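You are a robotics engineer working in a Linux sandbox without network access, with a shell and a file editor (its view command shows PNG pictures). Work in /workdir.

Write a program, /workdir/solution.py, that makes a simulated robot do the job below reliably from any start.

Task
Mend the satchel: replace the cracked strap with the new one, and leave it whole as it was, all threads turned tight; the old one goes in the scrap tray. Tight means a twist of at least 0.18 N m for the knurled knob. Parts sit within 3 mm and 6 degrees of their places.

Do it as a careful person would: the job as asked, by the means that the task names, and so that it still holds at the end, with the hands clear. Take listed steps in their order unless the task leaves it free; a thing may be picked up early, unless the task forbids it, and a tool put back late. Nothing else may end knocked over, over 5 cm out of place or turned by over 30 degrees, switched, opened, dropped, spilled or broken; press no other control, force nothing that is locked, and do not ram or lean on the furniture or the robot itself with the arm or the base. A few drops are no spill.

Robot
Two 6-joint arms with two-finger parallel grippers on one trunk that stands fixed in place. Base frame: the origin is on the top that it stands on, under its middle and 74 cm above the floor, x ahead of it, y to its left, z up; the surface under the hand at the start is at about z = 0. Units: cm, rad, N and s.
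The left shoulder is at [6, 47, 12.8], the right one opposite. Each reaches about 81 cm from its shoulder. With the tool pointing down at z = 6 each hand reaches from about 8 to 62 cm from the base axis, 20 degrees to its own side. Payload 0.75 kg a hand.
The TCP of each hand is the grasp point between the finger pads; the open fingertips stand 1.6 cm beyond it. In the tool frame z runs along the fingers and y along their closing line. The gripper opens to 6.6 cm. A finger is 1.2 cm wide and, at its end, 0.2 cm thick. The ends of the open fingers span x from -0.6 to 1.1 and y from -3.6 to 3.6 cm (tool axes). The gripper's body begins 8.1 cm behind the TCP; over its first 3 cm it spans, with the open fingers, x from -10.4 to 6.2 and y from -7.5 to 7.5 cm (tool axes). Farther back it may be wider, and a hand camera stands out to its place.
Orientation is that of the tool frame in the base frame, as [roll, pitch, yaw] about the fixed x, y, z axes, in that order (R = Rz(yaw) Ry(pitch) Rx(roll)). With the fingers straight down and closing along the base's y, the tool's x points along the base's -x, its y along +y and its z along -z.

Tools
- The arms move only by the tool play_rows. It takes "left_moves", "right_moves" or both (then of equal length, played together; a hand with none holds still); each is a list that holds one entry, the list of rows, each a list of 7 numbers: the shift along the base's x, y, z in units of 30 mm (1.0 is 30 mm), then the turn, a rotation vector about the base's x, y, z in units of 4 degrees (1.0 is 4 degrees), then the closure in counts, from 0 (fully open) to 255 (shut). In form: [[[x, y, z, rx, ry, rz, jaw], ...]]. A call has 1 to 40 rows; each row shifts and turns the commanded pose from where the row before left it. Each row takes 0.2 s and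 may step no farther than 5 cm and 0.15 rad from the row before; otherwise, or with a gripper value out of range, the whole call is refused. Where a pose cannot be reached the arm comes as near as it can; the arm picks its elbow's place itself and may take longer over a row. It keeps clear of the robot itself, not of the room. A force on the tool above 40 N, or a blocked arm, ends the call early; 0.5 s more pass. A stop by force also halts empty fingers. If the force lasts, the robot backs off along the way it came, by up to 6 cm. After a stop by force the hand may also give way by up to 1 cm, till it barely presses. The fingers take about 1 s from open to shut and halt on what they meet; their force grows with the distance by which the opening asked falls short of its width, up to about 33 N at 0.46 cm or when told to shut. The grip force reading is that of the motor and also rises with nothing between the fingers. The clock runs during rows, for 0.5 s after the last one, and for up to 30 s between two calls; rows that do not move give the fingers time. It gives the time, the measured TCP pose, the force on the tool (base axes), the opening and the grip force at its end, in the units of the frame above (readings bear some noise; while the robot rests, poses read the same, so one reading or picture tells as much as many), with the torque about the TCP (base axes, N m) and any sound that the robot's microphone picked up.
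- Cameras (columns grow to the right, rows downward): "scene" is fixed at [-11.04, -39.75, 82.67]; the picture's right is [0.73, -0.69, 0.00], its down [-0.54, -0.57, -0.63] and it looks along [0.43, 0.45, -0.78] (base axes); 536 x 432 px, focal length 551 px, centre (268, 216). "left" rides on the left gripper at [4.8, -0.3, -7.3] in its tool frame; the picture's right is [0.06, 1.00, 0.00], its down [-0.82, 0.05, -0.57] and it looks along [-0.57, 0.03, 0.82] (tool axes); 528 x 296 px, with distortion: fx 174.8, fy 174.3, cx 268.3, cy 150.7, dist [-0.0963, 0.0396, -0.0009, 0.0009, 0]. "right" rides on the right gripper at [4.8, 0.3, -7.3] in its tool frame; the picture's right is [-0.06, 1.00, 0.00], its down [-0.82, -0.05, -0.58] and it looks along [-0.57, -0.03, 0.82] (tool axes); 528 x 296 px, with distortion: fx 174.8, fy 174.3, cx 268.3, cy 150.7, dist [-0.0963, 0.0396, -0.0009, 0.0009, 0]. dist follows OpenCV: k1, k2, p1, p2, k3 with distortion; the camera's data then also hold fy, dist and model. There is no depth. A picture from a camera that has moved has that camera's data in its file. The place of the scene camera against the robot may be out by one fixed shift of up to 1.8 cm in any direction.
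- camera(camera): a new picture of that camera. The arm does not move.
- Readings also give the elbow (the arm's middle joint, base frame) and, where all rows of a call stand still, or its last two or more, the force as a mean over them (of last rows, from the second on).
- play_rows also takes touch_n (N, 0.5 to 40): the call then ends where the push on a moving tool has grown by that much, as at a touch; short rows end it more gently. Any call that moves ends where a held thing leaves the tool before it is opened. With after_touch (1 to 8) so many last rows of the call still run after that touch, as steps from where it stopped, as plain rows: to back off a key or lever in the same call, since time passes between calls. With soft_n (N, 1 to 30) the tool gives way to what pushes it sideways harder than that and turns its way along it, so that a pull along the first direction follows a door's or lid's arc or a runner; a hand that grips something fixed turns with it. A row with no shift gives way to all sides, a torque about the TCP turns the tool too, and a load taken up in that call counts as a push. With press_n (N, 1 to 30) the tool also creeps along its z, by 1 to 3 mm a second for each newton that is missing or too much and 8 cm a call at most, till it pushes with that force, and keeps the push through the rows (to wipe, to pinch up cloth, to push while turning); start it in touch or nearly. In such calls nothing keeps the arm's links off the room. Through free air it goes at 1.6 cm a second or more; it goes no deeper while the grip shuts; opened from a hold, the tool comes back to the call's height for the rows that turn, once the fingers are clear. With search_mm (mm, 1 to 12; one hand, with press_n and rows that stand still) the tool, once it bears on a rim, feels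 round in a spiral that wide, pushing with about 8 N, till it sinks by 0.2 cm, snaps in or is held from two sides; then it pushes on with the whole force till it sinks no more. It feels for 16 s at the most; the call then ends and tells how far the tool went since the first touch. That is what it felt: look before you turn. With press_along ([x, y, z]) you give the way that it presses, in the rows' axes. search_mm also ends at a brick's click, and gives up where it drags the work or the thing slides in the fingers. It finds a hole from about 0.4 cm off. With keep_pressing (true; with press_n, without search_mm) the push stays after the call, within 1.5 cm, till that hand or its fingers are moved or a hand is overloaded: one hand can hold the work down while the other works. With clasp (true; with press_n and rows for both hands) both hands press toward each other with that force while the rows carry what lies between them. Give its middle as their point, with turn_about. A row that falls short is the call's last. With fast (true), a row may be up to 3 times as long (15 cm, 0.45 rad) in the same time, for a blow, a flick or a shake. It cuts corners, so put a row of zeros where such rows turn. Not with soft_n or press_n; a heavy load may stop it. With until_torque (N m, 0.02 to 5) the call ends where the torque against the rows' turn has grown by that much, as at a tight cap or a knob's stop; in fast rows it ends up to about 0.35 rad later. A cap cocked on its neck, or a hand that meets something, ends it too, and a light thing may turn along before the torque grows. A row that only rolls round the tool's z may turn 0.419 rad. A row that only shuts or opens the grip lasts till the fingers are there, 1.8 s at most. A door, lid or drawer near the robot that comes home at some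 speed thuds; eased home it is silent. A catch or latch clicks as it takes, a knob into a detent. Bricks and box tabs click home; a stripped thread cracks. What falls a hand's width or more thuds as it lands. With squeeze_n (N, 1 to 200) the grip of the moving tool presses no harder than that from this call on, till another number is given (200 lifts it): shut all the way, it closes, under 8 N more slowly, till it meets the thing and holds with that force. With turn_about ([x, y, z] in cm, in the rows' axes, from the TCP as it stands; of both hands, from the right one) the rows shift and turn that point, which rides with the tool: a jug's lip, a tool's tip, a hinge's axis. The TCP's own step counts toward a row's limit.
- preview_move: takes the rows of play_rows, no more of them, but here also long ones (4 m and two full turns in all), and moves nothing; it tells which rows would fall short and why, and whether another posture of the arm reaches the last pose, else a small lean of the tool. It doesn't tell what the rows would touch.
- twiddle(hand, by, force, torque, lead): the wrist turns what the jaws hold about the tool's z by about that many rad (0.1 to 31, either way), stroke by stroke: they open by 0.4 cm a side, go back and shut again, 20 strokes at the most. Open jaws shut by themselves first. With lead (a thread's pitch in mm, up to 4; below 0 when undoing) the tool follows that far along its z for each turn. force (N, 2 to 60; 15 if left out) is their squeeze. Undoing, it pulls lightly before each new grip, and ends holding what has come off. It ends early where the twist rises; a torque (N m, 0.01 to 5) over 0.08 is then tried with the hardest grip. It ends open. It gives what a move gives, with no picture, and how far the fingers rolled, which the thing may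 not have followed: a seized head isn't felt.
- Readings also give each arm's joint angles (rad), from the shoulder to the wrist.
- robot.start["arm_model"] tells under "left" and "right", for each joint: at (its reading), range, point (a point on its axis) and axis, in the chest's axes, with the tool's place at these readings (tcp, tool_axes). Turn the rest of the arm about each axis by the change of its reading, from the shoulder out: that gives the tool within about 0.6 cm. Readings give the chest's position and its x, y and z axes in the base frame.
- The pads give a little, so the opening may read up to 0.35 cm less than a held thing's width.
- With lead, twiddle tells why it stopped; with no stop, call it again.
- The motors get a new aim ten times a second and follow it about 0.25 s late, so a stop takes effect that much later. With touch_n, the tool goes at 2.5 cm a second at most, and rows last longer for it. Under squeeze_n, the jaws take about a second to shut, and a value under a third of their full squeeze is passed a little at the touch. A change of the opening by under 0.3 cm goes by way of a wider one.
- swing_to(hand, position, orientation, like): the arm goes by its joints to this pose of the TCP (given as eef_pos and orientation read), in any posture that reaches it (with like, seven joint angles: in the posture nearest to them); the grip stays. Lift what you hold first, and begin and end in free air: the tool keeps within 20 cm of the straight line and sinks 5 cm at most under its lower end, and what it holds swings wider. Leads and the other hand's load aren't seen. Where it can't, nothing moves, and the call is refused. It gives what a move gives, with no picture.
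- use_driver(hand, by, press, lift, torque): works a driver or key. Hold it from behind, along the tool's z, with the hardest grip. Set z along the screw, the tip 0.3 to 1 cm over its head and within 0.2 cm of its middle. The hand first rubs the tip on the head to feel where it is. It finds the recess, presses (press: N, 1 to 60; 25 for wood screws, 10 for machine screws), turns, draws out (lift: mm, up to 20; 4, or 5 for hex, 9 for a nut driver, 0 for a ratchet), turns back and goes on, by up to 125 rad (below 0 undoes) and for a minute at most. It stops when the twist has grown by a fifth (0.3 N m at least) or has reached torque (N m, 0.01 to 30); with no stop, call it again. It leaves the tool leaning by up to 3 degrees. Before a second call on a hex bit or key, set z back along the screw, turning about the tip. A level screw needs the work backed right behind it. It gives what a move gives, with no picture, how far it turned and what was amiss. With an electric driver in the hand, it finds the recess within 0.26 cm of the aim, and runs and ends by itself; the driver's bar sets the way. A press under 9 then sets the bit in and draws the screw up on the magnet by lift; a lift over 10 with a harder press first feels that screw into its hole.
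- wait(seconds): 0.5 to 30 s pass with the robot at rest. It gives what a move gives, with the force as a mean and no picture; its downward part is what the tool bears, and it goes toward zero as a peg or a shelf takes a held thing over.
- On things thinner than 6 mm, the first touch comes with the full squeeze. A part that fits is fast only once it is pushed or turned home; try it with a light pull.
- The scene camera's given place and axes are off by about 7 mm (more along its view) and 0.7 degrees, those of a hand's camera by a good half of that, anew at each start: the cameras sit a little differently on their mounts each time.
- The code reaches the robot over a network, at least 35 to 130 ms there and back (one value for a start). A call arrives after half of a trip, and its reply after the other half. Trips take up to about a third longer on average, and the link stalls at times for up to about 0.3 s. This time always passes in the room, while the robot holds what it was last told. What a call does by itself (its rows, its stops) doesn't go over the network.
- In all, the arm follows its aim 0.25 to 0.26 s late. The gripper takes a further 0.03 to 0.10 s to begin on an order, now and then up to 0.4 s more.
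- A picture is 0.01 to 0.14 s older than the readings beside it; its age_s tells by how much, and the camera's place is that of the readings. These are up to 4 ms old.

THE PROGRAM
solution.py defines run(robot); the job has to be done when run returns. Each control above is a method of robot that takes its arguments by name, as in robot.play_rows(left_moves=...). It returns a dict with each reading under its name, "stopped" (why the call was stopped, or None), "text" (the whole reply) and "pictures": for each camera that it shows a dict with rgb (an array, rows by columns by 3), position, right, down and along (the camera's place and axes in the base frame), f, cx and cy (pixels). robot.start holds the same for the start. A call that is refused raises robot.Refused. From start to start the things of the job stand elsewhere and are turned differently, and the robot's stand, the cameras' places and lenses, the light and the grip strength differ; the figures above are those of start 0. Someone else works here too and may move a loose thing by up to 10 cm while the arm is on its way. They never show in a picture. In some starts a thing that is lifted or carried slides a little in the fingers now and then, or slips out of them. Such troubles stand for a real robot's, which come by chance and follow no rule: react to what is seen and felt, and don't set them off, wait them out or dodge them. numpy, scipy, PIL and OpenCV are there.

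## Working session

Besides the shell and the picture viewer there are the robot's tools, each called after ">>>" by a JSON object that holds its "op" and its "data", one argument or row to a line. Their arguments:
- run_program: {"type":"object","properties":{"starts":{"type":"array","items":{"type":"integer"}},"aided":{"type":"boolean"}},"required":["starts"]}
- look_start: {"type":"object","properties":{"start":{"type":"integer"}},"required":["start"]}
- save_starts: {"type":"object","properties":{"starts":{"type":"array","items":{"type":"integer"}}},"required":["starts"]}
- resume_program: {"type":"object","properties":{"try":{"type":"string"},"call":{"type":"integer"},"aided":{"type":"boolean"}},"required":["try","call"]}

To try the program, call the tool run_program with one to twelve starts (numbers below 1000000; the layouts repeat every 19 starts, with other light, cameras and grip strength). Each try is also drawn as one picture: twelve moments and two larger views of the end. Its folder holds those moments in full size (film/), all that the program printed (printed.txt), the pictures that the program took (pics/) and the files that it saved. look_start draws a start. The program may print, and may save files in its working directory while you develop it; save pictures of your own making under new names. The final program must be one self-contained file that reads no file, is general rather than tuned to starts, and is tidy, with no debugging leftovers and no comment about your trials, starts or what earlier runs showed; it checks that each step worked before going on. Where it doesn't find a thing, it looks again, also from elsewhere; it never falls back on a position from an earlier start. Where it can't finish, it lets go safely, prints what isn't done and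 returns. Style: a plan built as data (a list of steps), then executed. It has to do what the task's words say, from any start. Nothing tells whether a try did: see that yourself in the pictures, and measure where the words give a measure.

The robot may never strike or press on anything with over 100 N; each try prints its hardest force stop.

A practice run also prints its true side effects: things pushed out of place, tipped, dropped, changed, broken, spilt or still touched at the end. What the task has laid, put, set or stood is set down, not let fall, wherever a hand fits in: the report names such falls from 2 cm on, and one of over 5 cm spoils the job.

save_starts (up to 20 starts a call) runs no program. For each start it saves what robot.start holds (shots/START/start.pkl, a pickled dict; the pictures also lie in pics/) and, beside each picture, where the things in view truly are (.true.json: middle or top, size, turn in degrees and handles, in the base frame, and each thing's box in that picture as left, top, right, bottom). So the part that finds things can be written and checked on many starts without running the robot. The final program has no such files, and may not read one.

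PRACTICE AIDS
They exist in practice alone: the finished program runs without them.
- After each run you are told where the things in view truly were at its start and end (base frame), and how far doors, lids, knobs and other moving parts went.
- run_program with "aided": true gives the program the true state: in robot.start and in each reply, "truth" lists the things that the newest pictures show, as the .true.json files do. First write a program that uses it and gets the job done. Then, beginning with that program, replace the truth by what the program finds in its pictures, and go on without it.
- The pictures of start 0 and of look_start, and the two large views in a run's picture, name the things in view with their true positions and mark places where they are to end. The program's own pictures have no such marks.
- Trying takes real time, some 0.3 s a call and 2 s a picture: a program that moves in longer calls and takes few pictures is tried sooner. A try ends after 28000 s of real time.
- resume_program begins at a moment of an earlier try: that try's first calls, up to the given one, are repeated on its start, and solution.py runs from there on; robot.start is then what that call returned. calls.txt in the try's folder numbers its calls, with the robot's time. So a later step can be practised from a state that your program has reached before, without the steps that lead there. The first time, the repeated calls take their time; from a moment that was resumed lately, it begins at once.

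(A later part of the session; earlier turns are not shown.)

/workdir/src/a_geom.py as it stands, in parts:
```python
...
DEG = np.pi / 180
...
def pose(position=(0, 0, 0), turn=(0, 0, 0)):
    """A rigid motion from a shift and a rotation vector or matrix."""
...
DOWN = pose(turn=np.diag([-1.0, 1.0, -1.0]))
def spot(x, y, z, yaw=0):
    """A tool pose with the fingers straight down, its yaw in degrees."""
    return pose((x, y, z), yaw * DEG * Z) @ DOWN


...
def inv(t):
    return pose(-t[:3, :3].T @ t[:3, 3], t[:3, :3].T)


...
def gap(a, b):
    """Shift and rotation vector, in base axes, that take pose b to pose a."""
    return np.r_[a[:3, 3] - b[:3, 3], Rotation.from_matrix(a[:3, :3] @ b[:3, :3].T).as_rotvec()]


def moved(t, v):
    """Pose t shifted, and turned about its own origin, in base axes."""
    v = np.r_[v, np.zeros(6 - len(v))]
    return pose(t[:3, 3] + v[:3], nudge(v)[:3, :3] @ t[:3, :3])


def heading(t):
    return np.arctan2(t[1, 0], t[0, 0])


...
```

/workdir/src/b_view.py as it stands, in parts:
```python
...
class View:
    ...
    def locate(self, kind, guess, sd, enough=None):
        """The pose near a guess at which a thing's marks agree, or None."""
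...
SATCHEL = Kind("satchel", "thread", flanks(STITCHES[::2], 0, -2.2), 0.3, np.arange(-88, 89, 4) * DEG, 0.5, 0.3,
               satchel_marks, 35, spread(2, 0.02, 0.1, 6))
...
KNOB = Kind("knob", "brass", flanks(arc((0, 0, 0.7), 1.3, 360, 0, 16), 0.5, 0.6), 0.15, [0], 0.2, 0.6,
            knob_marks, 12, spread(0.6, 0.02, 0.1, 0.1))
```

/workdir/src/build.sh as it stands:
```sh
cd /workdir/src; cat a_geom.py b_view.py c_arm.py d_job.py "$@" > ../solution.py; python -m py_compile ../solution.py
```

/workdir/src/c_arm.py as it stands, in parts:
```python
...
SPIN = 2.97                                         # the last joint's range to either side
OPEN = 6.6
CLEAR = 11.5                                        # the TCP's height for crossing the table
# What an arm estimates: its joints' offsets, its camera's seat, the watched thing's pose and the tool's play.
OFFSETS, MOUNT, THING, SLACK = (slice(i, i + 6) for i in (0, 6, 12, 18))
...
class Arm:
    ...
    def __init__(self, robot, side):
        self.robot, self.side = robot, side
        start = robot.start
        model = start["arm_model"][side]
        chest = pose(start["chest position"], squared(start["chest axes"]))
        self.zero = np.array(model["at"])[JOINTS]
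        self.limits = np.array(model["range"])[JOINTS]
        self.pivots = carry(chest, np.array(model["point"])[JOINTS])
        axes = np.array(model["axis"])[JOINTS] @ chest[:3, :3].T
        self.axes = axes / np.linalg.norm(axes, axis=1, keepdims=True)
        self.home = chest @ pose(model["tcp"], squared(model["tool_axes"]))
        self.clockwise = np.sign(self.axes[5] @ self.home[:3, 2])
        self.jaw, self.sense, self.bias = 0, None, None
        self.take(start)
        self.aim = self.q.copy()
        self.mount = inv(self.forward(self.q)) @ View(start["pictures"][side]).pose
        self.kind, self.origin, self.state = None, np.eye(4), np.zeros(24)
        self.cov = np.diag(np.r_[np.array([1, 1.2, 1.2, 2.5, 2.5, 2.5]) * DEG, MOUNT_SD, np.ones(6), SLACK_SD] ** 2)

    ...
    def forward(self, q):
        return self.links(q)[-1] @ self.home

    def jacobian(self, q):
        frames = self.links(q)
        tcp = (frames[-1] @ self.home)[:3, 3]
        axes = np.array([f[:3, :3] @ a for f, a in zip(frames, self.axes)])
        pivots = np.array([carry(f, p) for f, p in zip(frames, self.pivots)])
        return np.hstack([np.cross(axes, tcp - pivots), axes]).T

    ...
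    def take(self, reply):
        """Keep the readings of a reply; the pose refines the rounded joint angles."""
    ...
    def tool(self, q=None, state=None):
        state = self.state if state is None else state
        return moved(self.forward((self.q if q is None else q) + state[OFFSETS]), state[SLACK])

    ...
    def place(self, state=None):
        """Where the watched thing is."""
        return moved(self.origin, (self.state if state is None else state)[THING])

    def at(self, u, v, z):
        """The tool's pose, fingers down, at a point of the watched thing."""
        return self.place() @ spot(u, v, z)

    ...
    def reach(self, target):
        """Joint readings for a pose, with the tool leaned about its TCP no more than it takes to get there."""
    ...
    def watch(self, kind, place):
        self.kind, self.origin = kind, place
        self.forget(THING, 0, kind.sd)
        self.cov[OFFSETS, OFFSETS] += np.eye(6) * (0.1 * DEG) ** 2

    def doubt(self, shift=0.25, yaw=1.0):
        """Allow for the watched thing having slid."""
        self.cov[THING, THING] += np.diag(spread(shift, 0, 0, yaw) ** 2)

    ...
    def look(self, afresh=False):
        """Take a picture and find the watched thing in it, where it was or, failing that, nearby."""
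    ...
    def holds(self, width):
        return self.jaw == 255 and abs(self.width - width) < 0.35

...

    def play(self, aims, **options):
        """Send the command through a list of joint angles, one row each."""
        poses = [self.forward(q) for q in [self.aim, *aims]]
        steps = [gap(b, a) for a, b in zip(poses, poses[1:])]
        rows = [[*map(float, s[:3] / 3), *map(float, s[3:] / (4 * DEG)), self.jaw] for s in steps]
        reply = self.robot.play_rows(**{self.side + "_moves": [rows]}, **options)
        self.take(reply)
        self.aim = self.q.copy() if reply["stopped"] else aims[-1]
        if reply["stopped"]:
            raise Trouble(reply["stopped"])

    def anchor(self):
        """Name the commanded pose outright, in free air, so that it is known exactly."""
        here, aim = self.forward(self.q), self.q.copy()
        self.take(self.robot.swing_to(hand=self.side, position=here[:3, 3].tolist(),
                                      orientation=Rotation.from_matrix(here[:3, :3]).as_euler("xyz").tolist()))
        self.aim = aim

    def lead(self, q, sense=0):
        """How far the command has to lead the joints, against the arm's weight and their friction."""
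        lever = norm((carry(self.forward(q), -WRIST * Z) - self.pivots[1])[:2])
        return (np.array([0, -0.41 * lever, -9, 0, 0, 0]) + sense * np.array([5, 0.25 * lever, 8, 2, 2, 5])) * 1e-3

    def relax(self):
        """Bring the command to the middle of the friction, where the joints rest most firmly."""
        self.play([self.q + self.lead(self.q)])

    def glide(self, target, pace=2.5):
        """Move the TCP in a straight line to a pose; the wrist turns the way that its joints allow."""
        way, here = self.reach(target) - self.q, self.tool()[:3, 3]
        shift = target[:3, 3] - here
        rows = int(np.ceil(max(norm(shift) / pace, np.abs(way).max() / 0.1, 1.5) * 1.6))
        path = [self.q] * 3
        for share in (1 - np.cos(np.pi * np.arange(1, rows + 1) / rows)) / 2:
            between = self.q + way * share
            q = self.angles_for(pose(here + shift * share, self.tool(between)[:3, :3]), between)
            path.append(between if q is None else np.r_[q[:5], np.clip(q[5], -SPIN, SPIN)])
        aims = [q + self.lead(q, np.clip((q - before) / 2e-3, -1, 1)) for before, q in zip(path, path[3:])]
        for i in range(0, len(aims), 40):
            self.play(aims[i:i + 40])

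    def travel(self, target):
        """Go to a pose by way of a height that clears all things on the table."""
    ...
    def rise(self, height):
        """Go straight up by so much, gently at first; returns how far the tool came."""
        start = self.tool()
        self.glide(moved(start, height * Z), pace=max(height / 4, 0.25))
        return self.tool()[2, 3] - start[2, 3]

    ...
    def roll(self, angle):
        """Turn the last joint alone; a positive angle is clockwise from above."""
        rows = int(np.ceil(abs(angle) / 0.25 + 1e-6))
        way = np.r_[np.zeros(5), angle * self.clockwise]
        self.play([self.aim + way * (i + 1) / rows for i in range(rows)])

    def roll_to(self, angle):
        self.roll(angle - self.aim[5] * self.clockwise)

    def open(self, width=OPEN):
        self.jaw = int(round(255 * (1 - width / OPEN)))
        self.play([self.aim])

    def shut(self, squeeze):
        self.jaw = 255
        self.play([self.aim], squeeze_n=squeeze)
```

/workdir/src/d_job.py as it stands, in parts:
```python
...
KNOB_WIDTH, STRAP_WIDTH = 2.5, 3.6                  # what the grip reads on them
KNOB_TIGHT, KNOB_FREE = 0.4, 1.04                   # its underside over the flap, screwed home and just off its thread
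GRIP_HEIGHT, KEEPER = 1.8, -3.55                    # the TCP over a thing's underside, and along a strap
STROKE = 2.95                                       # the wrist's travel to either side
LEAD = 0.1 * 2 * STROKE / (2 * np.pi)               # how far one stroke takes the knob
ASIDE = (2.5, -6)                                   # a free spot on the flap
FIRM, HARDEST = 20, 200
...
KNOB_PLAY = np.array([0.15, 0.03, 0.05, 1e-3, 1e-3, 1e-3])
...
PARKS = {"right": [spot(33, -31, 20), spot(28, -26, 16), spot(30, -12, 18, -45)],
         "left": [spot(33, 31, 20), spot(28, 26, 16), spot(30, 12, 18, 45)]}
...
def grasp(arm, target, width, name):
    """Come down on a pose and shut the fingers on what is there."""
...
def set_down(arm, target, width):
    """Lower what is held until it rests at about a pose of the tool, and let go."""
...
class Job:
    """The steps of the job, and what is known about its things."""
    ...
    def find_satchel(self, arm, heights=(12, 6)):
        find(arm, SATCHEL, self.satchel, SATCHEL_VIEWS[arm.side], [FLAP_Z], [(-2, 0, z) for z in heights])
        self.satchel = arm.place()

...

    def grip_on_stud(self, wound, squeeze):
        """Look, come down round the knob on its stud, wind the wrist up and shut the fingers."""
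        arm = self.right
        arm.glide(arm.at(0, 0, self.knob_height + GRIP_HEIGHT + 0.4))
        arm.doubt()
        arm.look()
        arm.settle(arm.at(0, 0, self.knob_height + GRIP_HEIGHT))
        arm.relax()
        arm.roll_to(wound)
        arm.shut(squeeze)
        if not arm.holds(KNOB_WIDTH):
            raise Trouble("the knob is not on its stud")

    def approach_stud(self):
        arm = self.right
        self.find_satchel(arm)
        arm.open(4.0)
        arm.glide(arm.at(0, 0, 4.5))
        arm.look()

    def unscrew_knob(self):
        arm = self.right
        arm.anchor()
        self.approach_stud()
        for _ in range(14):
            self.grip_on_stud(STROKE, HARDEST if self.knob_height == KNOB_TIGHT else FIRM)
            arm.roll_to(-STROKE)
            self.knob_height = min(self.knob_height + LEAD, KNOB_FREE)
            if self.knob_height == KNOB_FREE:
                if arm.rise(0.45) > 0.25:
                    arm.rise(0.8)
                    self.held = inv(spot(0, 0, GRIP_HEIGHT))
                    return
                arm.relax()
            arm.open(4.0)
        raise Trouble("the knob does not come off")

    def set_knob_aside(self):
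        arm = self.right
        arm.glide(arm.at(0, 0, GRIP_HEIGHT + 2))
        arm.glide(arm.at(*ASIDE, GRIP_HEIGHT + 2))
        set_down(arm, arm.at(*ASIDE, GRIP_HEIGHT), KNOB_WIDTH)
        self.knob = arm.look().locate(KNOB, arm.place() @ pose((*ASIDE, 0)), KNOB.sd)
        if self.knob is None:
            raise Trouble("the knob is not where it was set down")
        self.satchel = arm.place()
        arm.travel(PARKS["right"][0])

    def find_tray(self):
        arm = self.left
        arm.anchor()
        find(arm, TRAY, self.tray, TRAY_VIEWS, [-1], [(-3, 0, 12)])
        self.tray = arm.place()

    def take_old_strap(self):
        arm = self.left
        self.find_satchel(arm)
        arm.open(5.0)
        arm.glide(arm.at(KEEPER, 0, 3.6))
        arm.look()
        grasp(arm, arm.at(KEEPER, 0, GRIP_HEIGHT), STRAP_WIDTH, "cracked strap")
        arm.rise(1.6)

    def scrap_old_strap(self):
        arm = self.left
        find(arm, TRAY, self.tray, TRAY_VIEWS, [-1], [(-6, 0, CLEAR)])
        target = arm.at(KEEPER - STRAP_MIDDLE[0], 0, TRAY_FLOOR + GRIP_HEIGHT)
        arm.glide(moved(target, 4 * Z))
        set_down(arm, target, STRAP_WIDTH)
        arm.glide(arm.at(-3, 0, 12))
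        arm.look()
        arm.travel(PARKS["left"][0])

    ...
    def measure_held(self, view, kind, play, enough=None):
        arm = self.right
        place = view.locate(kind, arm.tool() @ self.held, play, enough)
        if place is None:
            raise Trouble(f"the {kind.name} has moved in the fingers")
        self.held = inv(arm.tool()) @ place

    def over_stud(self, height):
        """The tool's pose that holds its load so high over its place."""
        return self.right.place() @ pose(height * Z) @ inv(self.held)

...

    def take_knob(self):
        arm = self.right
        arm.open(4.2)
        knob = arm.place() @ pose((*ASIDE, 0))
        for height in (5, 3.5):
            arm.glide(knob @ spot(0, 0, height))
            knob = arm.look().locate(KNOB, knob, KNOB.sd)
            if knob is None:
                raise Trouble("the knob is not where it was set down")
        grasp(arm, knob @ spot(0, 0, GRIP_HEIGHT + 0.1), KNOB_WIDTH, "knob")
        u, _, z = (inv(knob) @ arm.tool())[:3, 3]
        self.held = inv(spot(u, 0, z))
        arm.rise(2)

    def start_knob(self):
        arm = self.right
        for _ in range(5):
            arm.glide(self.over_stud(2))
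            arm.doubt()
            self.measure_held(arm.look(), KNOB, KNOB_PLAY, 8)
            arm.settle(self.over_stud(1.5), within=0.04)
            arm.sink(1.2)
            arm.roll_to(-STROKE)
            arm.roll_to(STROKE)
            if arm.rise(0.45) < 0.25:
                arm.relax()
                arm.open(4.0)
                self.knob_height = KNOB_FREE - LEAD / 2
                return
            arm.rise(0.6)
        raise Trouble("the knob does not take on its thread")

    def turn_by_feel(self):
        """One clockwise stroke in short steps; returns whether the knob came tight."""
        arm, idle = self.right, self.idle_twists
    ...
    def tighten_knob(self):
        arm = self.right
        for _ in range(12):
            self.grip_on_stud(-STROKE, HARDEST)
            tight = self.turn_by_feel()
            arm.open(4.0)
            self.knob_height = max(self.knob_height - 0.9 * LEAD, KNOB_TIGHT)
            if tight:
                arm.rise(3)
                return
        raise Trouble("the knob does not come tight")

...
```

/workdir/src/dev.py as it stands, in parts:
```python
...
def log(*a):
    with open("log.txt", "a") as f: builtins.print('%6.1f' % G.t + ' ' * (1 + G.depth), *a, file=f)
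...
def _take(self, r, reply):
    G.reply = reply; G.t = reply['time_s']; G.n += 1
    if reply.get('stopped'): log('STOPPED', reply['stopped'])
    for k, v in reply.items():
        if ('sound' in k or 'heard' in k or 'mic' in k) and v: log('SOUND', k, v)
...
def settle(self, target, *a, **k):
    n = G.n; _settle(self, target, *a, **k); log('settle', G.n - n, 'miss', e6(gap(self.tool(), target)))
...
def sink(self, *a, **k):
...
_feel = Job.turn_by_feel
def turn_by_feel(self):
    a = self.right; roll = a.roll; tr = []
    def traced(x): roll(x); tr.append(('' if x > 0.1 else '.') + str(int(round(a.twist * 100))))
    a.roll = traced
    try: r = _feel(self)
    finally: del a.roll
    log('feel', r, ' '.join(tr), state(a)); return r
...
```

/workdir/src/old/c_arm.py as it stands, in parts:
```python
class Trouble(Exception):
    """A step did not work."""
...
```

```bash
cd /workdir && cut -c1-200 runs/023_start14/log.txt | sed -n '20,62p'; tail -5 runs/023_start14/calls.txt | cut -c1-300; sed -n '18,32p' runs/023_start14/calls.txt | cut -c1-200
```

```text
  27.9  roll_to 2.95 r in satch [   0.     -0.05    2.23   -0.08   -0.05 -111.67] F [ 0.6 -0.7 -1. ] tw 0.08 w 4.0
  29.1  shut 200 r in satch [   0.02   -0.03    2.25    0.01   -0.05 -112.18] F [ 0.2  0.5 -0.2] tw -0.01 w 2.5 33.1
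  34.5  roll_to -2.95 r in satch [   0.01   -0.04    2.33    0.03    0.08 -135.21] F [-0.2 -0.1  2. ] tw -0.05 w 2.5
  49.3  PIC p08 knur ([21.3, -1.6, 7.3], -98.0, 0) crac ([18.8, -2.2, 6.6], -75.0, 0)
  49.3  fit True [80] place [20.44 -1.33  6.    0.    0.02 15.99] r in satch [ 0.05 -0.07  2.76 -0.34  0.01 -0.06] F [-1.1 -3.1 -0.2] tw 0.02 w 4.0
  55.4  settle 3 miss [ 0.05  0.03 -0.04  0.03  0.03 -0.25]
  58.4  roll_to 2.95 r in satch [   0.05    0.04    2.34   -0.07    0.11 -111.71] F [-1.  -1.4  0. ] tw 0.05 w 4.0
  59.8  shut 20 r in satch [   0.02    0.03    2.33   -0.2     0.1  -112.35] F [-1.4 -2.8  0.2] tw 0.08 w 2.55 18.8
  65.1  roll_to -2.95 r in satch [   0.04    0.01    2.4    -0.2    -0.01 -135.11] F [-2.3 -4.1  1.1] tw -0.02 w 2.55
  79.9  PIC p09 knur ([21.3, -1.5, 7.4], -121.0, 0)
  79.9  fit True [81] place [20.45 -1.34  6.    0.01  0.02 16.03] r in satch [ 0.15  0.03  2.83 -0.22  0.06  0.22] F [-1.5 -3.5 -0.7] tw 0.01 w 4.05
  88.0  settle 4 miss [-0.02 -0.05 -0.01 -0.03 -0.09 -0.1 ]
  91.0  roll_to 2.95 r in satch [   0.07    0.06    2.56    0.12   -0.05 -111.93] F [-1.  -1.4 -0.7] tw 0.05 w 4.05
  92.6  shut 20 r in satch [   0.03    0.09    2.56    0.01    0.06 -112.11] F [-1.7 -3.2  0.3] tw 0.06 w 2.52 18.9
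  98.0  roll_to -2.95 r in satch [   0.15    0.14    2.62    0.31    0.26 -135.24] F [-1.1 -2.  -0.4] tw -0.05 w 2.52
 113.0  PIC p10 leat ([24.3, -0.7, 3.6], -75.0, 0) knur ([21.4, -1.4, 7.5], -144.0, 0) crac ([18.9, -2.1, 6.6], -75.0, 0)
 113.0  fit True [76] place [20.48 -1.25  6.    0.01  0.02 15.93] r in satch [ 0.38  0.15  3.07  0.19 -0.2  -0.25] F [-0.4 -0.9  0.2] tw 0.04 w 4.03
 121.2  settle 4 miss [ 0.01  0.04  0.08 -0.01  0.05 -0.01]
 124.2  roll_to 2.95 r in satch [   0.39    0.35    2.79    0.26    0.25 -111.71] F [-0.2 -2.5  0.2] tw 0.05 w 4.03
 125.6  shut 20 r in satch [   0.24    0.46    2.81    0.16    0.46 -112.21] F [-0.4 -1.2 -0.3] tw 0.02 w 2.42 18.9
 131.1  roll_to -2.95 r in satch [   0.67    0.55    2.82    0.95    0.85 -135.13] F [ 0.2  0.6 -0.1] tw -0.06 w 2.4
 145.9  PIC p11 leat ([24.4, -0.4, 3.6], -74.0, 0) knur ([21.6, -1.3, 7.6], -170.0, 0) crac ([19.0, -2.0, 6.6], -74.0, 0)
 145.9  fit True [79] place [20.66 -1.11  6.    0.01  0.02 16.46] r in satch [ 0.52  0.16  2.62 -0.07 -0.08 -0.59] F [1.  3.4 0.6] tw 0.02 w 4.0
 148.1  settle 1 miss [-0.01 -0.04 -0.03 -0.02 -0.1   0.04]
 151.0  roll_to 2.95 r in satch [   0.35    0.23    2.76    0.23   -0.08 -112.1 ] F [-1.2 -0.9  0.4] tw 0.06 w 4.0
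 152.6  shut 20 r in satch [   0.17    0.36    2.74    0.03    0.28 -112.57] F [-1.9 -2.1  0.2] tw 0.02 w 2.5 18.8
 158.0  roll_to -2.95 r in satch [   0.51    0.41    2.83    0.6     0.66 -135.68] F [-1.1  0.3 -0.1] tw -0.05 w 2.5
 172.8  PIC p12 leat ([24.7, -0.2, 3.6], -74.0, 0) knur ([21.8, -1.1, 7.7], 165.0, 0) crac ([19.3, -1.8, 6.6], -74.0, 0)
 172.8  fit True [80] place [20.86 -0.9   6.    0.01  0.02 16.63] r in satch [ 0.39  0.14  2.82  0.02 -0.01 -0.23] F [2.  3.6 0.6] tw -0.02 w 4.0
 180.9  settle 4 miss [-0.01  0.03  0.02 -0.2  -0.13  0.13]
 184.0  roll_to 2.95 r in satch [   0.36    0.27    2.9    -0.02   -0.14 -112.65] F [-1.  -3.  -1.1] tw 0.02 w 4.0
 185.4  shut 20 r in satch [   0.24    0.37    2.9    -0.09    0.   -112.98] F [-1.8 -2.3  3.8] tw 0.05 w 2.5 18.4
 190.8  roll_to -2.95 r in satch [   0.6     0.45    2.98    0.6     0.39 -136.16] F [-0.7  0.3 -1.4] tw -0.03 w 2.5
 205.6  PIC p13 leat ([24.9, 0.0, 3.6], -74.0, 0) knur ([22.1, -0.8, 7.8], 140.0, 0) crac ([19.5, -1.5, 6.6], -74.0, 0)
 205.6  fit True [81] place [21.13 -0.63  6.    0.01  0.02 16.59] r in satch [ 0.3   0.02  2.71 -0.43  0.31  0.12] F [ 1.4  2.  -1.5] tw 0.02 w 4.0
 207.8  settle 1 miss [ 0.04 -0.03 -0.03  0.01 -0.1   0.03]
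 210.7  roll_to 2.95 r in satch [   0.48    0.22    2.9     0.2    -0.19 -112.9 ] F [-1.  -3.7 -1. ] tw 0.05 w 4.0
 212.3  shut 20 r in satch [   0.23    0.32    2.91   -0.17    0.12 -113.31] F [-2.5 -3.6  1.6] tw 0.06 w 2.5 19.5
 217.7  roll_to -2.95 r in satch [   0.62    0.41    2.98    0.58    0.7  -136.38] F [-1.   0.7 -0.5] tw -0.05 w 2.5
 218.9  rise 0.45 1.35 r in satch [   1.1     0.9     4.33    1.5     1.27 -136.1 ] F [-0.3 -4.5 -1.6] tw 0.03 w 2.5
 220.7  rise 0.8 1.19 r in satch [   1.52    1.28    5.52    1.88    1.6  -136.18] F [-1.2 -2.5 -1.4] tw -0.05 w 2.5
 220.7  ===== set the knob aside call 93
 241.3  sink True [(0.18, -0.6), (0.25, -0.1), (0.31, 0.4), (0.41, -0.5)] r in satch [ 3.15 -5.63  2.43  0.6  -0.56 -0.23] F [ 0.7  1.4 -0.5] tw -0.01 w 2.5
212 391.1 s play_rows
213 392.0 s play_rows
214 393.0 s play_rows
215 394.0 s play_rows
216 396.4 s play_rows
18 20.9 s camera
19 22.9 s play_rows
20 24.9 s play_rows
21 25.7 s play_rows
22 27.9 s play_rows
23 29.1 s play_rows
24 34.5 s play_rows
25 35.5 s play_rows
26 44.1 s play_rows
27 49.3 s play_rows
28 49.4 s camera
29 51.4 s play_rows
30 53.4 s play_rows
31 55.4 s play_rows
32 56.2 s play_rows
```

```bash
cd /workdir/src && cat > x12.py <<'EOF'
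def run(robot):
    job=Job(robot); a=job.right; a.anchor(); a.glide(spot(22,-2,16))
    def probe(tag):
        base=a.aim.copy(); qs=[]
        for d in (1,-1):
            s=np.ones(6)*d
            a.play([base-s*0.03,base-s*0.03,base-s*0.015,base,base,base]); qs.append(a.q.copy())
        mid=np.mean(qs,0); log(tag,'aim-mid',(base-mid)*1e3)
    probe('start'); probe('again')
    for k in range(2):
        base=a.aim.copy(); a.roll_to(-2.9); a.play([a.aim]); a.roll(base[5]-a.aim[5]); probe('pure roll')
    for k in range(3):
        a.roll_to(-2.9); a.glide(spot(22,-2,16.4)); a.glide(spot(22,-2,16)); probe('glide back')
    a.anchor(); probe('anchored')
    for k in range(2):
        q=a.aim.copy(); dq=np.array([0,0.01,0.01,0,0,0])
        a.play([q+dq*(i+1)/40 for i in range(40)]); a.play([q]); probe('tiny rows')
    for k in range(2):
        q=a.aim.copy(); dq=np.array([0,0,0,0,0,-2.0])
        a.play([q+dq*(i+1)/40 for i in range(40)]); a.roll(2.0); probe('slow roll')
    for k in range(2):
        q=a.aim.copy(); dq=np.array([0,0.01,0.01,0,0,-2.0])
        a.play([q+dq*(i+1)/40 for i in range(40)]); a.roll(2.0); a.play([q]); probe('slow roll + tiny')
    for k in range(2):
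        q=a.aim.copy(); dq=np.array([0,0.1,0.1,0,0,-2.0])
        a.play([q+dq*(i+1)/40 for i in range(40)]); a.roll(2.0); a.play([(q+a.aim)/2,q]); probe('slow roll + big')
EOF
sh build.sh dev.py x12.py
```

```text
(no output)
```

>>> {"op": "run_program", "data": {
  "starts": [14],
  "aided": true
}}

```text
start 14: the program ran to its end; ended at 227 s after 73 calls; force stops 0; side effects: none; picture: runs/024_start14/film.png
truly, at the start (base frame, cm): leather satchel middle [24.2, -0.8, 3.6], turned -75.0 degrees; new strap middle [36.5, -32.4, 0.6], turned -76.0 degrees; knurled knob middle [21.3, -1.6, 7.2], turned -75.0 degrees; cracked strap middle [18.8, -2.3, 6.6], turned -75.0 degrees; scrap tray top [43.4, 27.5, 0.4], turned -75.0 degrees; scrap tray middle [43.4, 27.5, 1.3], turned -75.0 degrees; strap rest middle [38.2, -25.5, 0.9], turned -85.0 degrees; leaflet middle [60.7, -5.4, 13.3], turned -84.0 degrees
truly, at the end (base frame, cm): leather satchel middle [27.4, 3.0, 3.6], turned -79.0 degrees; new strap middle [36.5, -32.4, 0.6], turned -76.0 degrees; knurled knob middle [24.5, 2.4, 7.2], turned -79.0 degrees; cracked strap middle [21.9, 1.8, 6.6], turned -79.0 degrees; scrap tray top [43.4, 27.5, 0.4], turned -75.0 degrees; scrap tray middle [43.4, 27.5, 1.3], turned -75.0 degrees; strap rest middle [38.2, -25.5, 0.9], turned -85.0 degrees; leaflet middle [60.7, -5.4, 13.3], turned -84.0 degrees
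```

```bash
cd /workdir && cat runs/024_start14/log.txt | grep -v roll_to
```

```text
   7.7  start aim-mid [ -0.45 -18.04 -11.66   1.48   0.68  -0.47]
  11.3  again aim-mid [  0.71 -18.78 -12.     1.17   0.64   0.57]
  23.9  pure roll aim-mid [  0.07 -18.26 -13.89   0.04   0.19  -1.52]
  36.4  pure roll aim-mid [ -1.   -17.46 -14.72  -0.64   1.87   0.11]
  59.6  glide back aim-mid [  2.25 -21.67  -6.02   0.4   -2.89   1.17]
  82.8  glide back aim-mid [  1.66 -20.07 -12.39  -1.19   1.27   1.28]
 106.0  glide back aim-mid [  2.39 -24.17  -8.05  -1.73   3.99   4.59]
 110.4  anchored aim-mid [ -0.47 -22.54  -6.42   0.61  -2.86  -2.2 ]
 123.4  tiny rows aim-mid [ -0.32 -29.61   7.15   1.06  -6.69   0.11]
 136.3  tiny rows aim-mid [ -1.37 -39.35  20.37   2.07 -12.74  -3.83]
 150.9  slow roll aim-mid [  2.1  -39.65  17.37  -2.17 -15.41  -0.51]
 165.5  slow roll aim-mid [  2.2  -39.12  20.85  -5.87 -11.94  -3.66]
 180.8  slow roll + tiny aim-mid [  3.91 -42.72  22.37  -6.52 -13.1   -4.43]
 196.2  slow roll + tiny aim-mid [  3.87 -47.68  30.17  -5.94 -15.8   -5.62]
 211.7  slow roll + big aim-mid [  4.43 -48.58  34.32  -5.41 -15.92  -7.08]
 227.3  slow roll + big aim-mid [  3.15 -49.79  32.05  -8.83 -17.41  -7.93]
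```

```bash
cd /workdir/src && cat > x12.py <<'EOF'
def run(robot):
    job=Job(robot); a=job.right; a.anchor(); a.glide(spot(33,-28,22))
    def go(rows): a.take(robot.play_rows(right_moves=[[list(map(float,r))+[0] for r in rows]]))
    def probe():
        ps=[]
        for d in (1,-1,1,-1):
            s=np.array([0.3,0.3,0.6,0.6,0.6,0.6])*d
            go([s,0*s,-s/2,-s/2,0*s,0*s]); ps.append(gap(a.forward(a.q),spot(33,-28,22)))
        return np.mean(ps,0)
    last=probe()
    for name,row in [('x .004cm',[0.004/3,0,0,0,0,0]),('x -.006cm',[-0.006/3,0,0,0,0,0]),('y .014cm',[0,0.014/3,0,0,0,0]),('y -.01cm',[0,-0.01/3,0,0,0,0]),
                     ('rx .0004',[0,0,0,0.0004/(4*DEG),0,0]),('rx -.0006',[0,0,0,-0.0006/(4*DEG),0,0]),('rz .00014',[0,0,0,0,0,0.00014/(4*DEG)]),('rz -.00016',[0,0,0,0,0,-0.00016/(4*DEG)]),('ry .00004',[0,0,0,0,0.00004/(4*DEG),0])]:
        for k in range(5): go([row]*40)
        now=probe(); d=(now-last)/200; last=now
        log(name,'per row: cm*1e3',d[:3]*1e3,'rad*1e5',d[3:]*1e5)
EOF
sh build.sh dev.py x12.py
```

```text
(no output)
```

>>> {"op": "run_program", "data": {
  "starts": [14],
  "aided": true
}}

```text
start 14: the program ran to its end; ended at 462 s after 87 calls; force stops 0; side effects: none; picture: runs/025_start14/film.png
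truly, at the start (base frame, cm): leather satchel middle [24.2, -0.8, 3.6], turned -75.0 degrees; new strap middle [36.5, -32.4, 0.6], turned -76.0 degrees; knurled knob middle [21.3, -1.6, 7.2], turned -75.0 degrees; cracked strap middle [18.8, -2.3, 6.6], turned -75.0 degrees; scrap tray top [43.4, 27.5, 0.4], turned -75.0 degrees; scrap tray middle [43.4, 27.5, 1.3], turned -75.0 degrees; strap rest middle [38.2, -25.5, 0.9], turned -85.0 degrees; leaflet middle [60.7, -5.4, 13.3], turned -84.0 degrees
truly, at the end (base frame, cm): leather satchel middle [24.2, -0.8, 3.6], turned -75.0 degrees; new strap middle [36.5, -32.4, 0.6], turned -76.0 degrees; knurled knob middle [21.3, -1.6, 7.2], turned -75.0 degrees; cracked strap middle [18.8, -2.3, 6.6], turned -75.0 degrees; scrap tray top [43.4, 27.5, 0.4], turned -75.0 degrees; strap rest middle [38.2, -25.5, 0.9], turned -85.0 degrees; scrap tray middle [43.4, 27.5, 1.3], turned -75.0 degrees; leaflet middle [60.7, -5.4, 13.3], turned -84.0 degrees
```

```bash
cd /workdir && cat runs/025_start14/log.txt | grep -v roll_to
```

```text
  61.0  x .004cm per row: cm*1e3 [-0.03  0.07 -0.05] rad*1e5 [-0.67  0.14 -0.28]
 111.1  x -.006cm per row: cm*1e3 [-10.01  -0.12   0.32] rad*1e5 [ 0.24 -0.98 -0.02]
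 161.2  y .014cm per row: cm*1e3 [-0.04 10.16 -0.14] rad*1e5 [-0.   -0.04  0.13]
 211.3  y -.01cm per row: cm*1e3 [ -0.07 -10.     0.01] rad*1e5 [-0.09  0.74  0.01]
 261.4  rx .0004 per row: cm*1e3 [ 0.01 -0.06 -0.03] rad*1e5 [34.63 -0.4  -1.55]
 311.6  rx -.0006 per row: cm*1e3 [ 0.18 -0.01  0.06] rad*1e5 [-52.43  -0.34   1.45]
 361.6  rz .00014 per row: cm*1e3 [-0.01 -0.    0.05] rad*1e5 [ 0.93 -0.56 18.49]
 411.8  rz -.00016 per row: cm*1e3 [-0.15 -0.01 -0.3 ] rad*1e5 [ -0.33   1.43 -17.76]
 461.9  ry .00004 per row: cm*1e3 [ 0.14 -0.05  0.36] rad*1e5 [-0.01 -0.53 -0.8 ]
```

```bash
cd /workdir/src && python - <<'EOF'
c=open('c_arm.py').read()
i=c.index('    def play(self'); j=c.index('    def lead(self')
c=c[:i]+'''    def play(self, aims, **options):
        """Send the command through a list of joint angles, one row each; what rounding leaves over is carried on."""
        for first in range(0, len(aims), 40):
            command, rows = self.command, []
            for aim in aims[first:first + 40]:
                step = np.round(gap(self.forward(aim), command) / ROW_GRAIN) * ROW_GRAIN
                command = moved(command, step)
                rows.append([*(step / ROW_UNITS).tolist(), self.jaw])
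            reply = self.robot.play_rows(**{self.side + "_moves": [rows]}, **options)
            self.take(reply)
            if reply["stopped"]:
                self.aim, self.command = self.q, self.forward(self.q)
                raise Trouble(reply["stopped"])
            self.aim, self.command = aim, command

    def anchor(self):
        """Name the commanded pose outright, in free air, so that it is known exactly."""
        self.aim, self.command = self.q, self.forward(self.q)
        self.take(self.robot.swing_to(hand=self.side, position=self.command[:3, 3].tolist(),
                                      orientation=Rotation.from_matrix(self.command[:3, :3]).as_euler("xyz").tolist()))

'''+c[j:]
c=c.replace('''        aims = [q + self.lead(q, np.clip((q - before) / 2e-3, -1, 1)) for before, q in zip(path, path[3:])]
        for i in range(0, len(aims), 40):
            self.play(aims[i:i + 40])
''','''        self.play([q + self.lead(q, np.clip((q - before) / 2e-3, -1, 1)) for before, q in zip(path, path[3:])])
''')
c=c.replace('''        self.aim = self.q.copy()
        self.mount''','''        self.aim, self.command = self.q, self.forward(self.q)
        self.mount''')
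c=c.replace("abs(angle) / 0.25 + 1e-6","abs(angle) / 0.148 + 1e-6")
c=c.replace('''OPEN = 6.6
''','''OPEN = 6.6
ROW_UNITS, ROW_GRAIN = np.repeat([3, 4 * DEG], 3), np.repeat([0.01, 0.01 * DEG], 3)
''')
open('c_arm.py','w').write(c)
d=open('dev.py').read()
d=d.replace("log('STOPPED', reply['stopped'])","log('STOPPED', reply['stopped'], 'w', self.width, 'F', self.force, reply['text'][-200:] if 'sound' in reply['text'] else '')")
open('dev.py','w').write(d)
EOF
sh build.sh dev.py; ls ../runs/023_start14/film
```

```text
00_0s.png
01_18s.png
02_49s.png
03_75s.png
04_93s.png
05_122s.png
06_149s.png
07_191s.png
08_229s.png
09_272s.png
10_343s.png
11_396s.png
```

View /workdir/runs/023_start14/film.png

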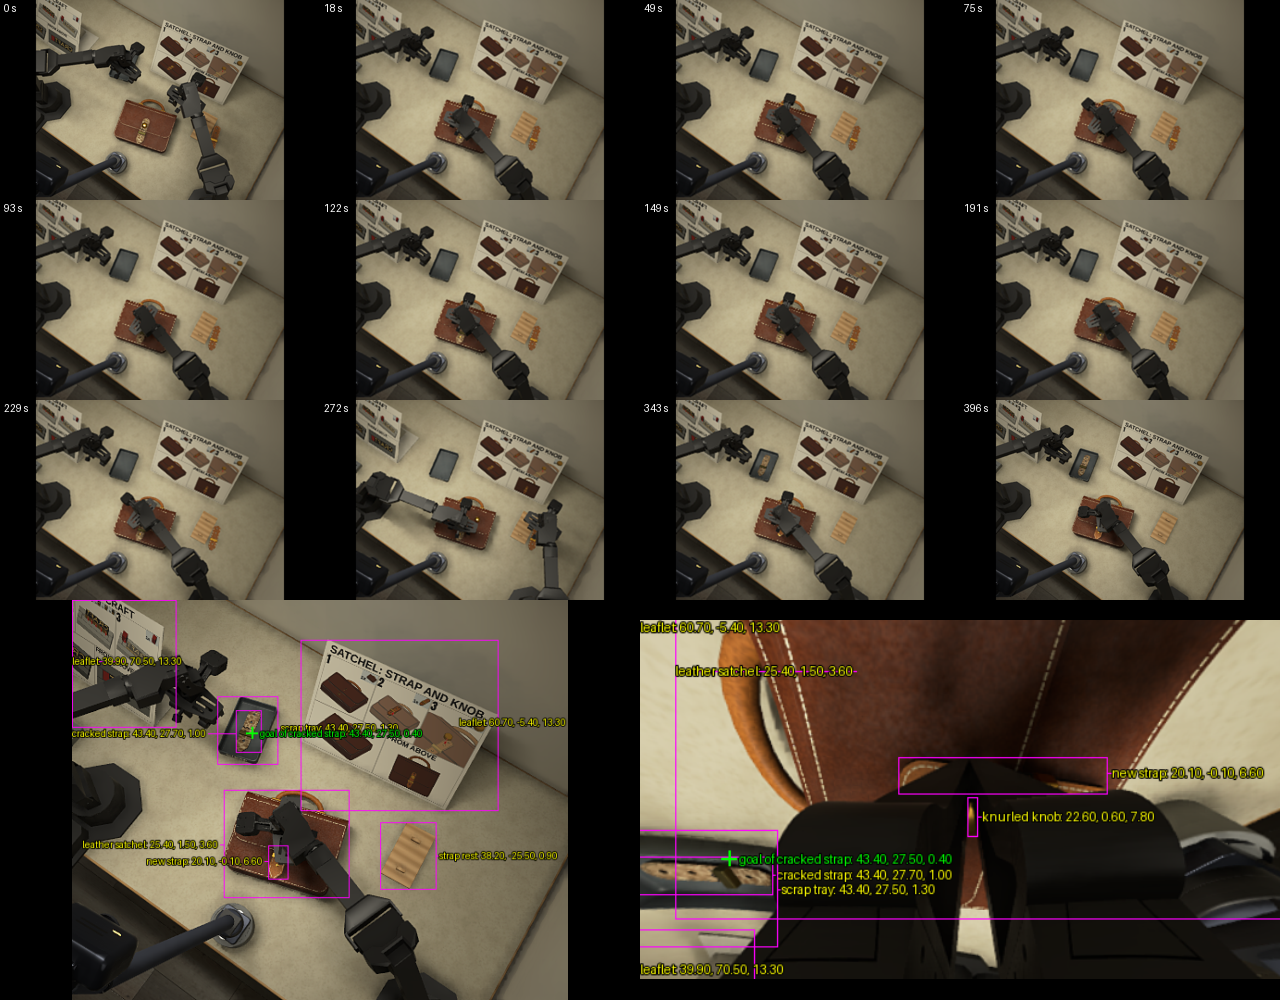

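```bash
cd /workdir/src && python - <<'EOF'
c=open('c_arm.py').read()
c=c.replace('''    def relax(self):
        """Bring the command to the middle of the friction, where the joints rest most firmly."""
        self.play([self.q + self.lead(self.q)])
''','''    def relax(self, press=0.0):
        """Bring the command to the middle of the friction, where the joints rest most firmly, or so far below it."""
        down = np.linalg.solve(self.jacobian(self.q), np.r_[-press * Z, 0, 0, 0])
        self.play([self.q + self.lead(self.q) + down])
''')
open('c_arm.py','w').write(c)
d=open('d_job.py').read()
d=d.replace('''GRIP_HEIGHT, KEEPER = 1.8, -3.55                    # the TCP over a thing's underside, and along a strap
''','''KNOB_GRIP, STRAP_GRIP, KEEPER = 1.65, 1.8, -3.55     # the TCP over their undersides, and along a strap
DEEPEST = 2.2                                       # the TCP over the flap with the fingertips just clear of a strap
''')
i=d.index('    def grip_on_stud'); j=d.index('    def find_tray')
d=d[:i]+'''    def approach_stud(self):
        arm = self.right
        self.find_satchel(arm)
        arm.open(4.0)
        arm.glide(arm.at(0, 0, 4.5))
        arm.look()

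    def grip_on_stud(self, height, wound, squeeze):
        """Look, come down round the knob on its stud, wind the wrist up and shut the fingers."""
        arm = self.right
        arm.roll((heading(arm.tool() @ DOWN) - heading(arm.place())) % (2 * np.pi) * 0 + arm.reach(arm.at(0, 0, height))[5] - arm.aim[5])
        arm.glide(arm.at(0, 0, height + 0.5))
        arm.doubt()
        arm.look()
        arm.settle(arm.at(0, 0, height))
        arm.relax()
        arm.roll_to(wound)
        arm.shut(squeeze)
        if not arm.holds(KNOB_WIDTH):
            raise Trouble("the knob is not on its stud")

    def unscrew_knob(self):
        arm = self.right
        arm.anchor()
        self.approach_stud()
        for _ in range(14):
            height = max(self.knob_height + KNOB_GRIP, DEEPEST)
            self.grip_on_stud(height, STROKE, HARDEST if self.knob_height == KNOB_TIGHT else FIRM)
            arm.roll_to(-STROKE)
            self.knob_height = min(self.knob_height + LEAD, KNOB_FREE)
            if self.knob_height == KNOB_FREE:
                if arm.rise(0.45) > 0.25:
                    arm.rise(0.8)
                    return
                arm.relax()
            arm.open(4.0)
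        raise Trouble("the knob does not come off")

    def set_knob_aside(self):
        arm = self.right
        arm.glide(arm.at(0, 0, KNOB_GRIP + 2))
        arm.glide(arm.at(*ASIDE, KNOB_GRIP + 2))
        set_down(arm, arm.at(*ASIDE, KNOB_GRIP), KNOB_WIDTH)
        arm.glide(arm.at(0, -4, 6))
        self.knob = arm.look().locate(KNOB, arm.place() @ pose((*ASIDE, 0)), KNOB.sd)
        if self.knob is None:
            raise Trouble("the knob is not where it was set down")
        self.satchel = arm.place()
        arm.travel(PARKS["right"][0])

'''+d[j:]
d=d.replace("arm.roll((heading(arm.tool() @ DOWN) - heading(arm.place())) % (2 * np.pi) * 0 + arm.reach(arm.at(0, 0, height))[5] - arm.aim[5])","arm.roll_to(arm.reach(arm.at(0, 0, height))[5] * arm.clockwise)")
d=d.replace("arm.at(KEEPER, 0, GRIP_HEIGHT)","arm.at(KEEPER, 0, STRAP_GRIP)").replace("TRAY_FLOOR + GRIP_HEIGHT","TRAY_FLOOR + STRAP_GRIP")
i=d.index('    def take_knob'); j=d.index('    def turn_by_feel')
d=d[:i]+'''    def take_knob(self):
        arm = self.right
        self.satchel = arm.place()
        arm.open(4.2)
        arm.watch(KNOB, arm.place() @ pose((*ASIDE, 0)))
        for height in (5, 3.2):
            arm.glide(arm.at(0, 0, height))
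            arm.look(afresh=height > 4)
        grasp(arm, arm.at(0, 0, KNOB_GRIP), KNOB_WIDTH, "knob")
        u, _, z = (inv(arm.place()) @ arm.tool())[:3, 3]
        self.held = inv(spot(u, 0, z))
        arm.rise(2)

    def start_knob(self):
        arm = self.right
        arm.watch(SATCHEL, self.satchel)
        for _ in range(5):
            arm.glide(self.over_stud(2))
            arm.doubt()
            self.measure_held(arm.look(), KNOB, KNOB_PLAY, 8)
            arm.settle(self.over_stud(1.5), within=0.04)
            arm.sink(1.2)
            arm.relax(press=0.15)
            arm.roll_to(-STROKE)
            arm.relax(press=0.2)
            arm.roll_to(STROKE)
            if arm.rise(0.45) < 0.25:
                arm.relax()
                arm.open(4.0)
                return
            arm.rise(0.6)
        raise Trouble("the knob does not take on its thread")

'''+d[j:]
d=d.replace("self.grip_on_stud(-STROKE, HARDEST)","self.grip_on_stud(DEEPEST + LEAD, -STROKE, HARDEST)").replace("            self.knob_height = max(self.knob_height - 0.9 * LEAD, KNOB_TIGHT)\n","")
open('d_job.py','w').write(d)
EOF
sh build.sh dev.py
```

```text
(no output)
```

>>> {"op": "run_program", "data": {
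  "starts": [14,5],
  "aided": true
}}

```text
start 14: the program ran to its end; ended at 728 s after 468 calls; force stops 0; side effects: none; picture: runs/026_start14/film.png
truly, at the start (base frame, cm): leather satchel middle [24.2, -0.8, 3.6], turned -75.0 degrees; new strap middle [36.5, -32.4, 0.6], turned -76.0 degrees; knurled knob middle [21.3, -1.6, 7.2], turned -75.0 degrees; cracked strap middle [18.8, -2.3, 6.6], turned -75.0 degrees; scrap tray top [43.4, 27.5, 0.4], turned -75.0 degrees; scrap tray middle [43.4, 27.5, 1.3], turned -75.0 degrees; strap rest middle [38.2, -25.5, 0.9], turned -85.0 degrees; leaflet middle [60.7, -5.4, 13.3], turned -84.0 degrees
truly, at the end (base frame, cm): leather satchel middle [23.9, -1.6, 3.6], turned -74.0 degrees; new strap middle [18.5, -3.2, 6.6], turned -74.0 degrees; knurled knob middle [21.1, -2.4, 7.2], turned 110.0 degrees; cracked strap middle [43.3, 27.7, 1.0], turned -75.0 degrees; scrap tray top [43.4, 27.5, 0.4], turned -75.0 degrees; strap rest middle [38.2, -25.5, 0.9], turned -85.0 degrees; scrap tray middle [43.4, 27.5, 1.3], turned -75.0 degrees; leaflet middle [60.7, -5.4, 13.3], turned -84.0 degrees; leaflet middle [39.9, 70.5, 13.3], turned -90.0 degrees

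start 5: the program ran to its end; ended at 484 s after 258 calls; force stops 0; side effects: sa knob is still touched; picture: runs/026_start5/film.png
truly, at the start (base frame, cm): leather satchel middle [29.7, -1.2, 3.6], turned -86.0 degrees; new strap middle [22.3, -29.0, 1.4], turned 18.0 degrees; knurled knob middle [26.7, -1.4, 7.2], turned -86.0 degrees; cracked strap middle [24.1, -1.6, 6.6], turned -86.0 degrees; scrap tray top [20.7, 24.0, 0.4], turned -91.0 degrees; strap rest middle [29.1, -27.1, 0.9], turned -73.0 degrees; leaflet middle [53.9, -5.2, 13.3], turned -90.0 degrees; scrap tray middle [20.7, 24.0, 1.3], turned -91.0 degrees
truly, at the end (base frame, cm): leather satchel middle [30.1, -0.1, 3.6], turned -85.0 degrees; new strap middle [24.5, -0.5, 6.6], turned -85.0 degrees; knurled knob middle [27.1, -0.3, 7.8], turned 167.0 degrees; cracked strap middle [20.8, 23.8, 1.0], turned -91.0 degrees; scrap tray top [20.7, 24.0, 0.4], turned -91.0 degrees; scrap tray middle [20.7, 24.0, 1.3], turned -91.0 degrees; leaflet middle [53.9, -5.2, 13.3], turned -90.0 degrees; strap rest middle [29.1, -27.1, 0.9], turned -73.0 degrees; leaflet middle [29.9, 65.5, 13.3], turned -90.0 degrees
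Could not start the knob on its thread: stopped in row 12 (right hand): the held thing left the tool; the commanded pose is now the measured one
```

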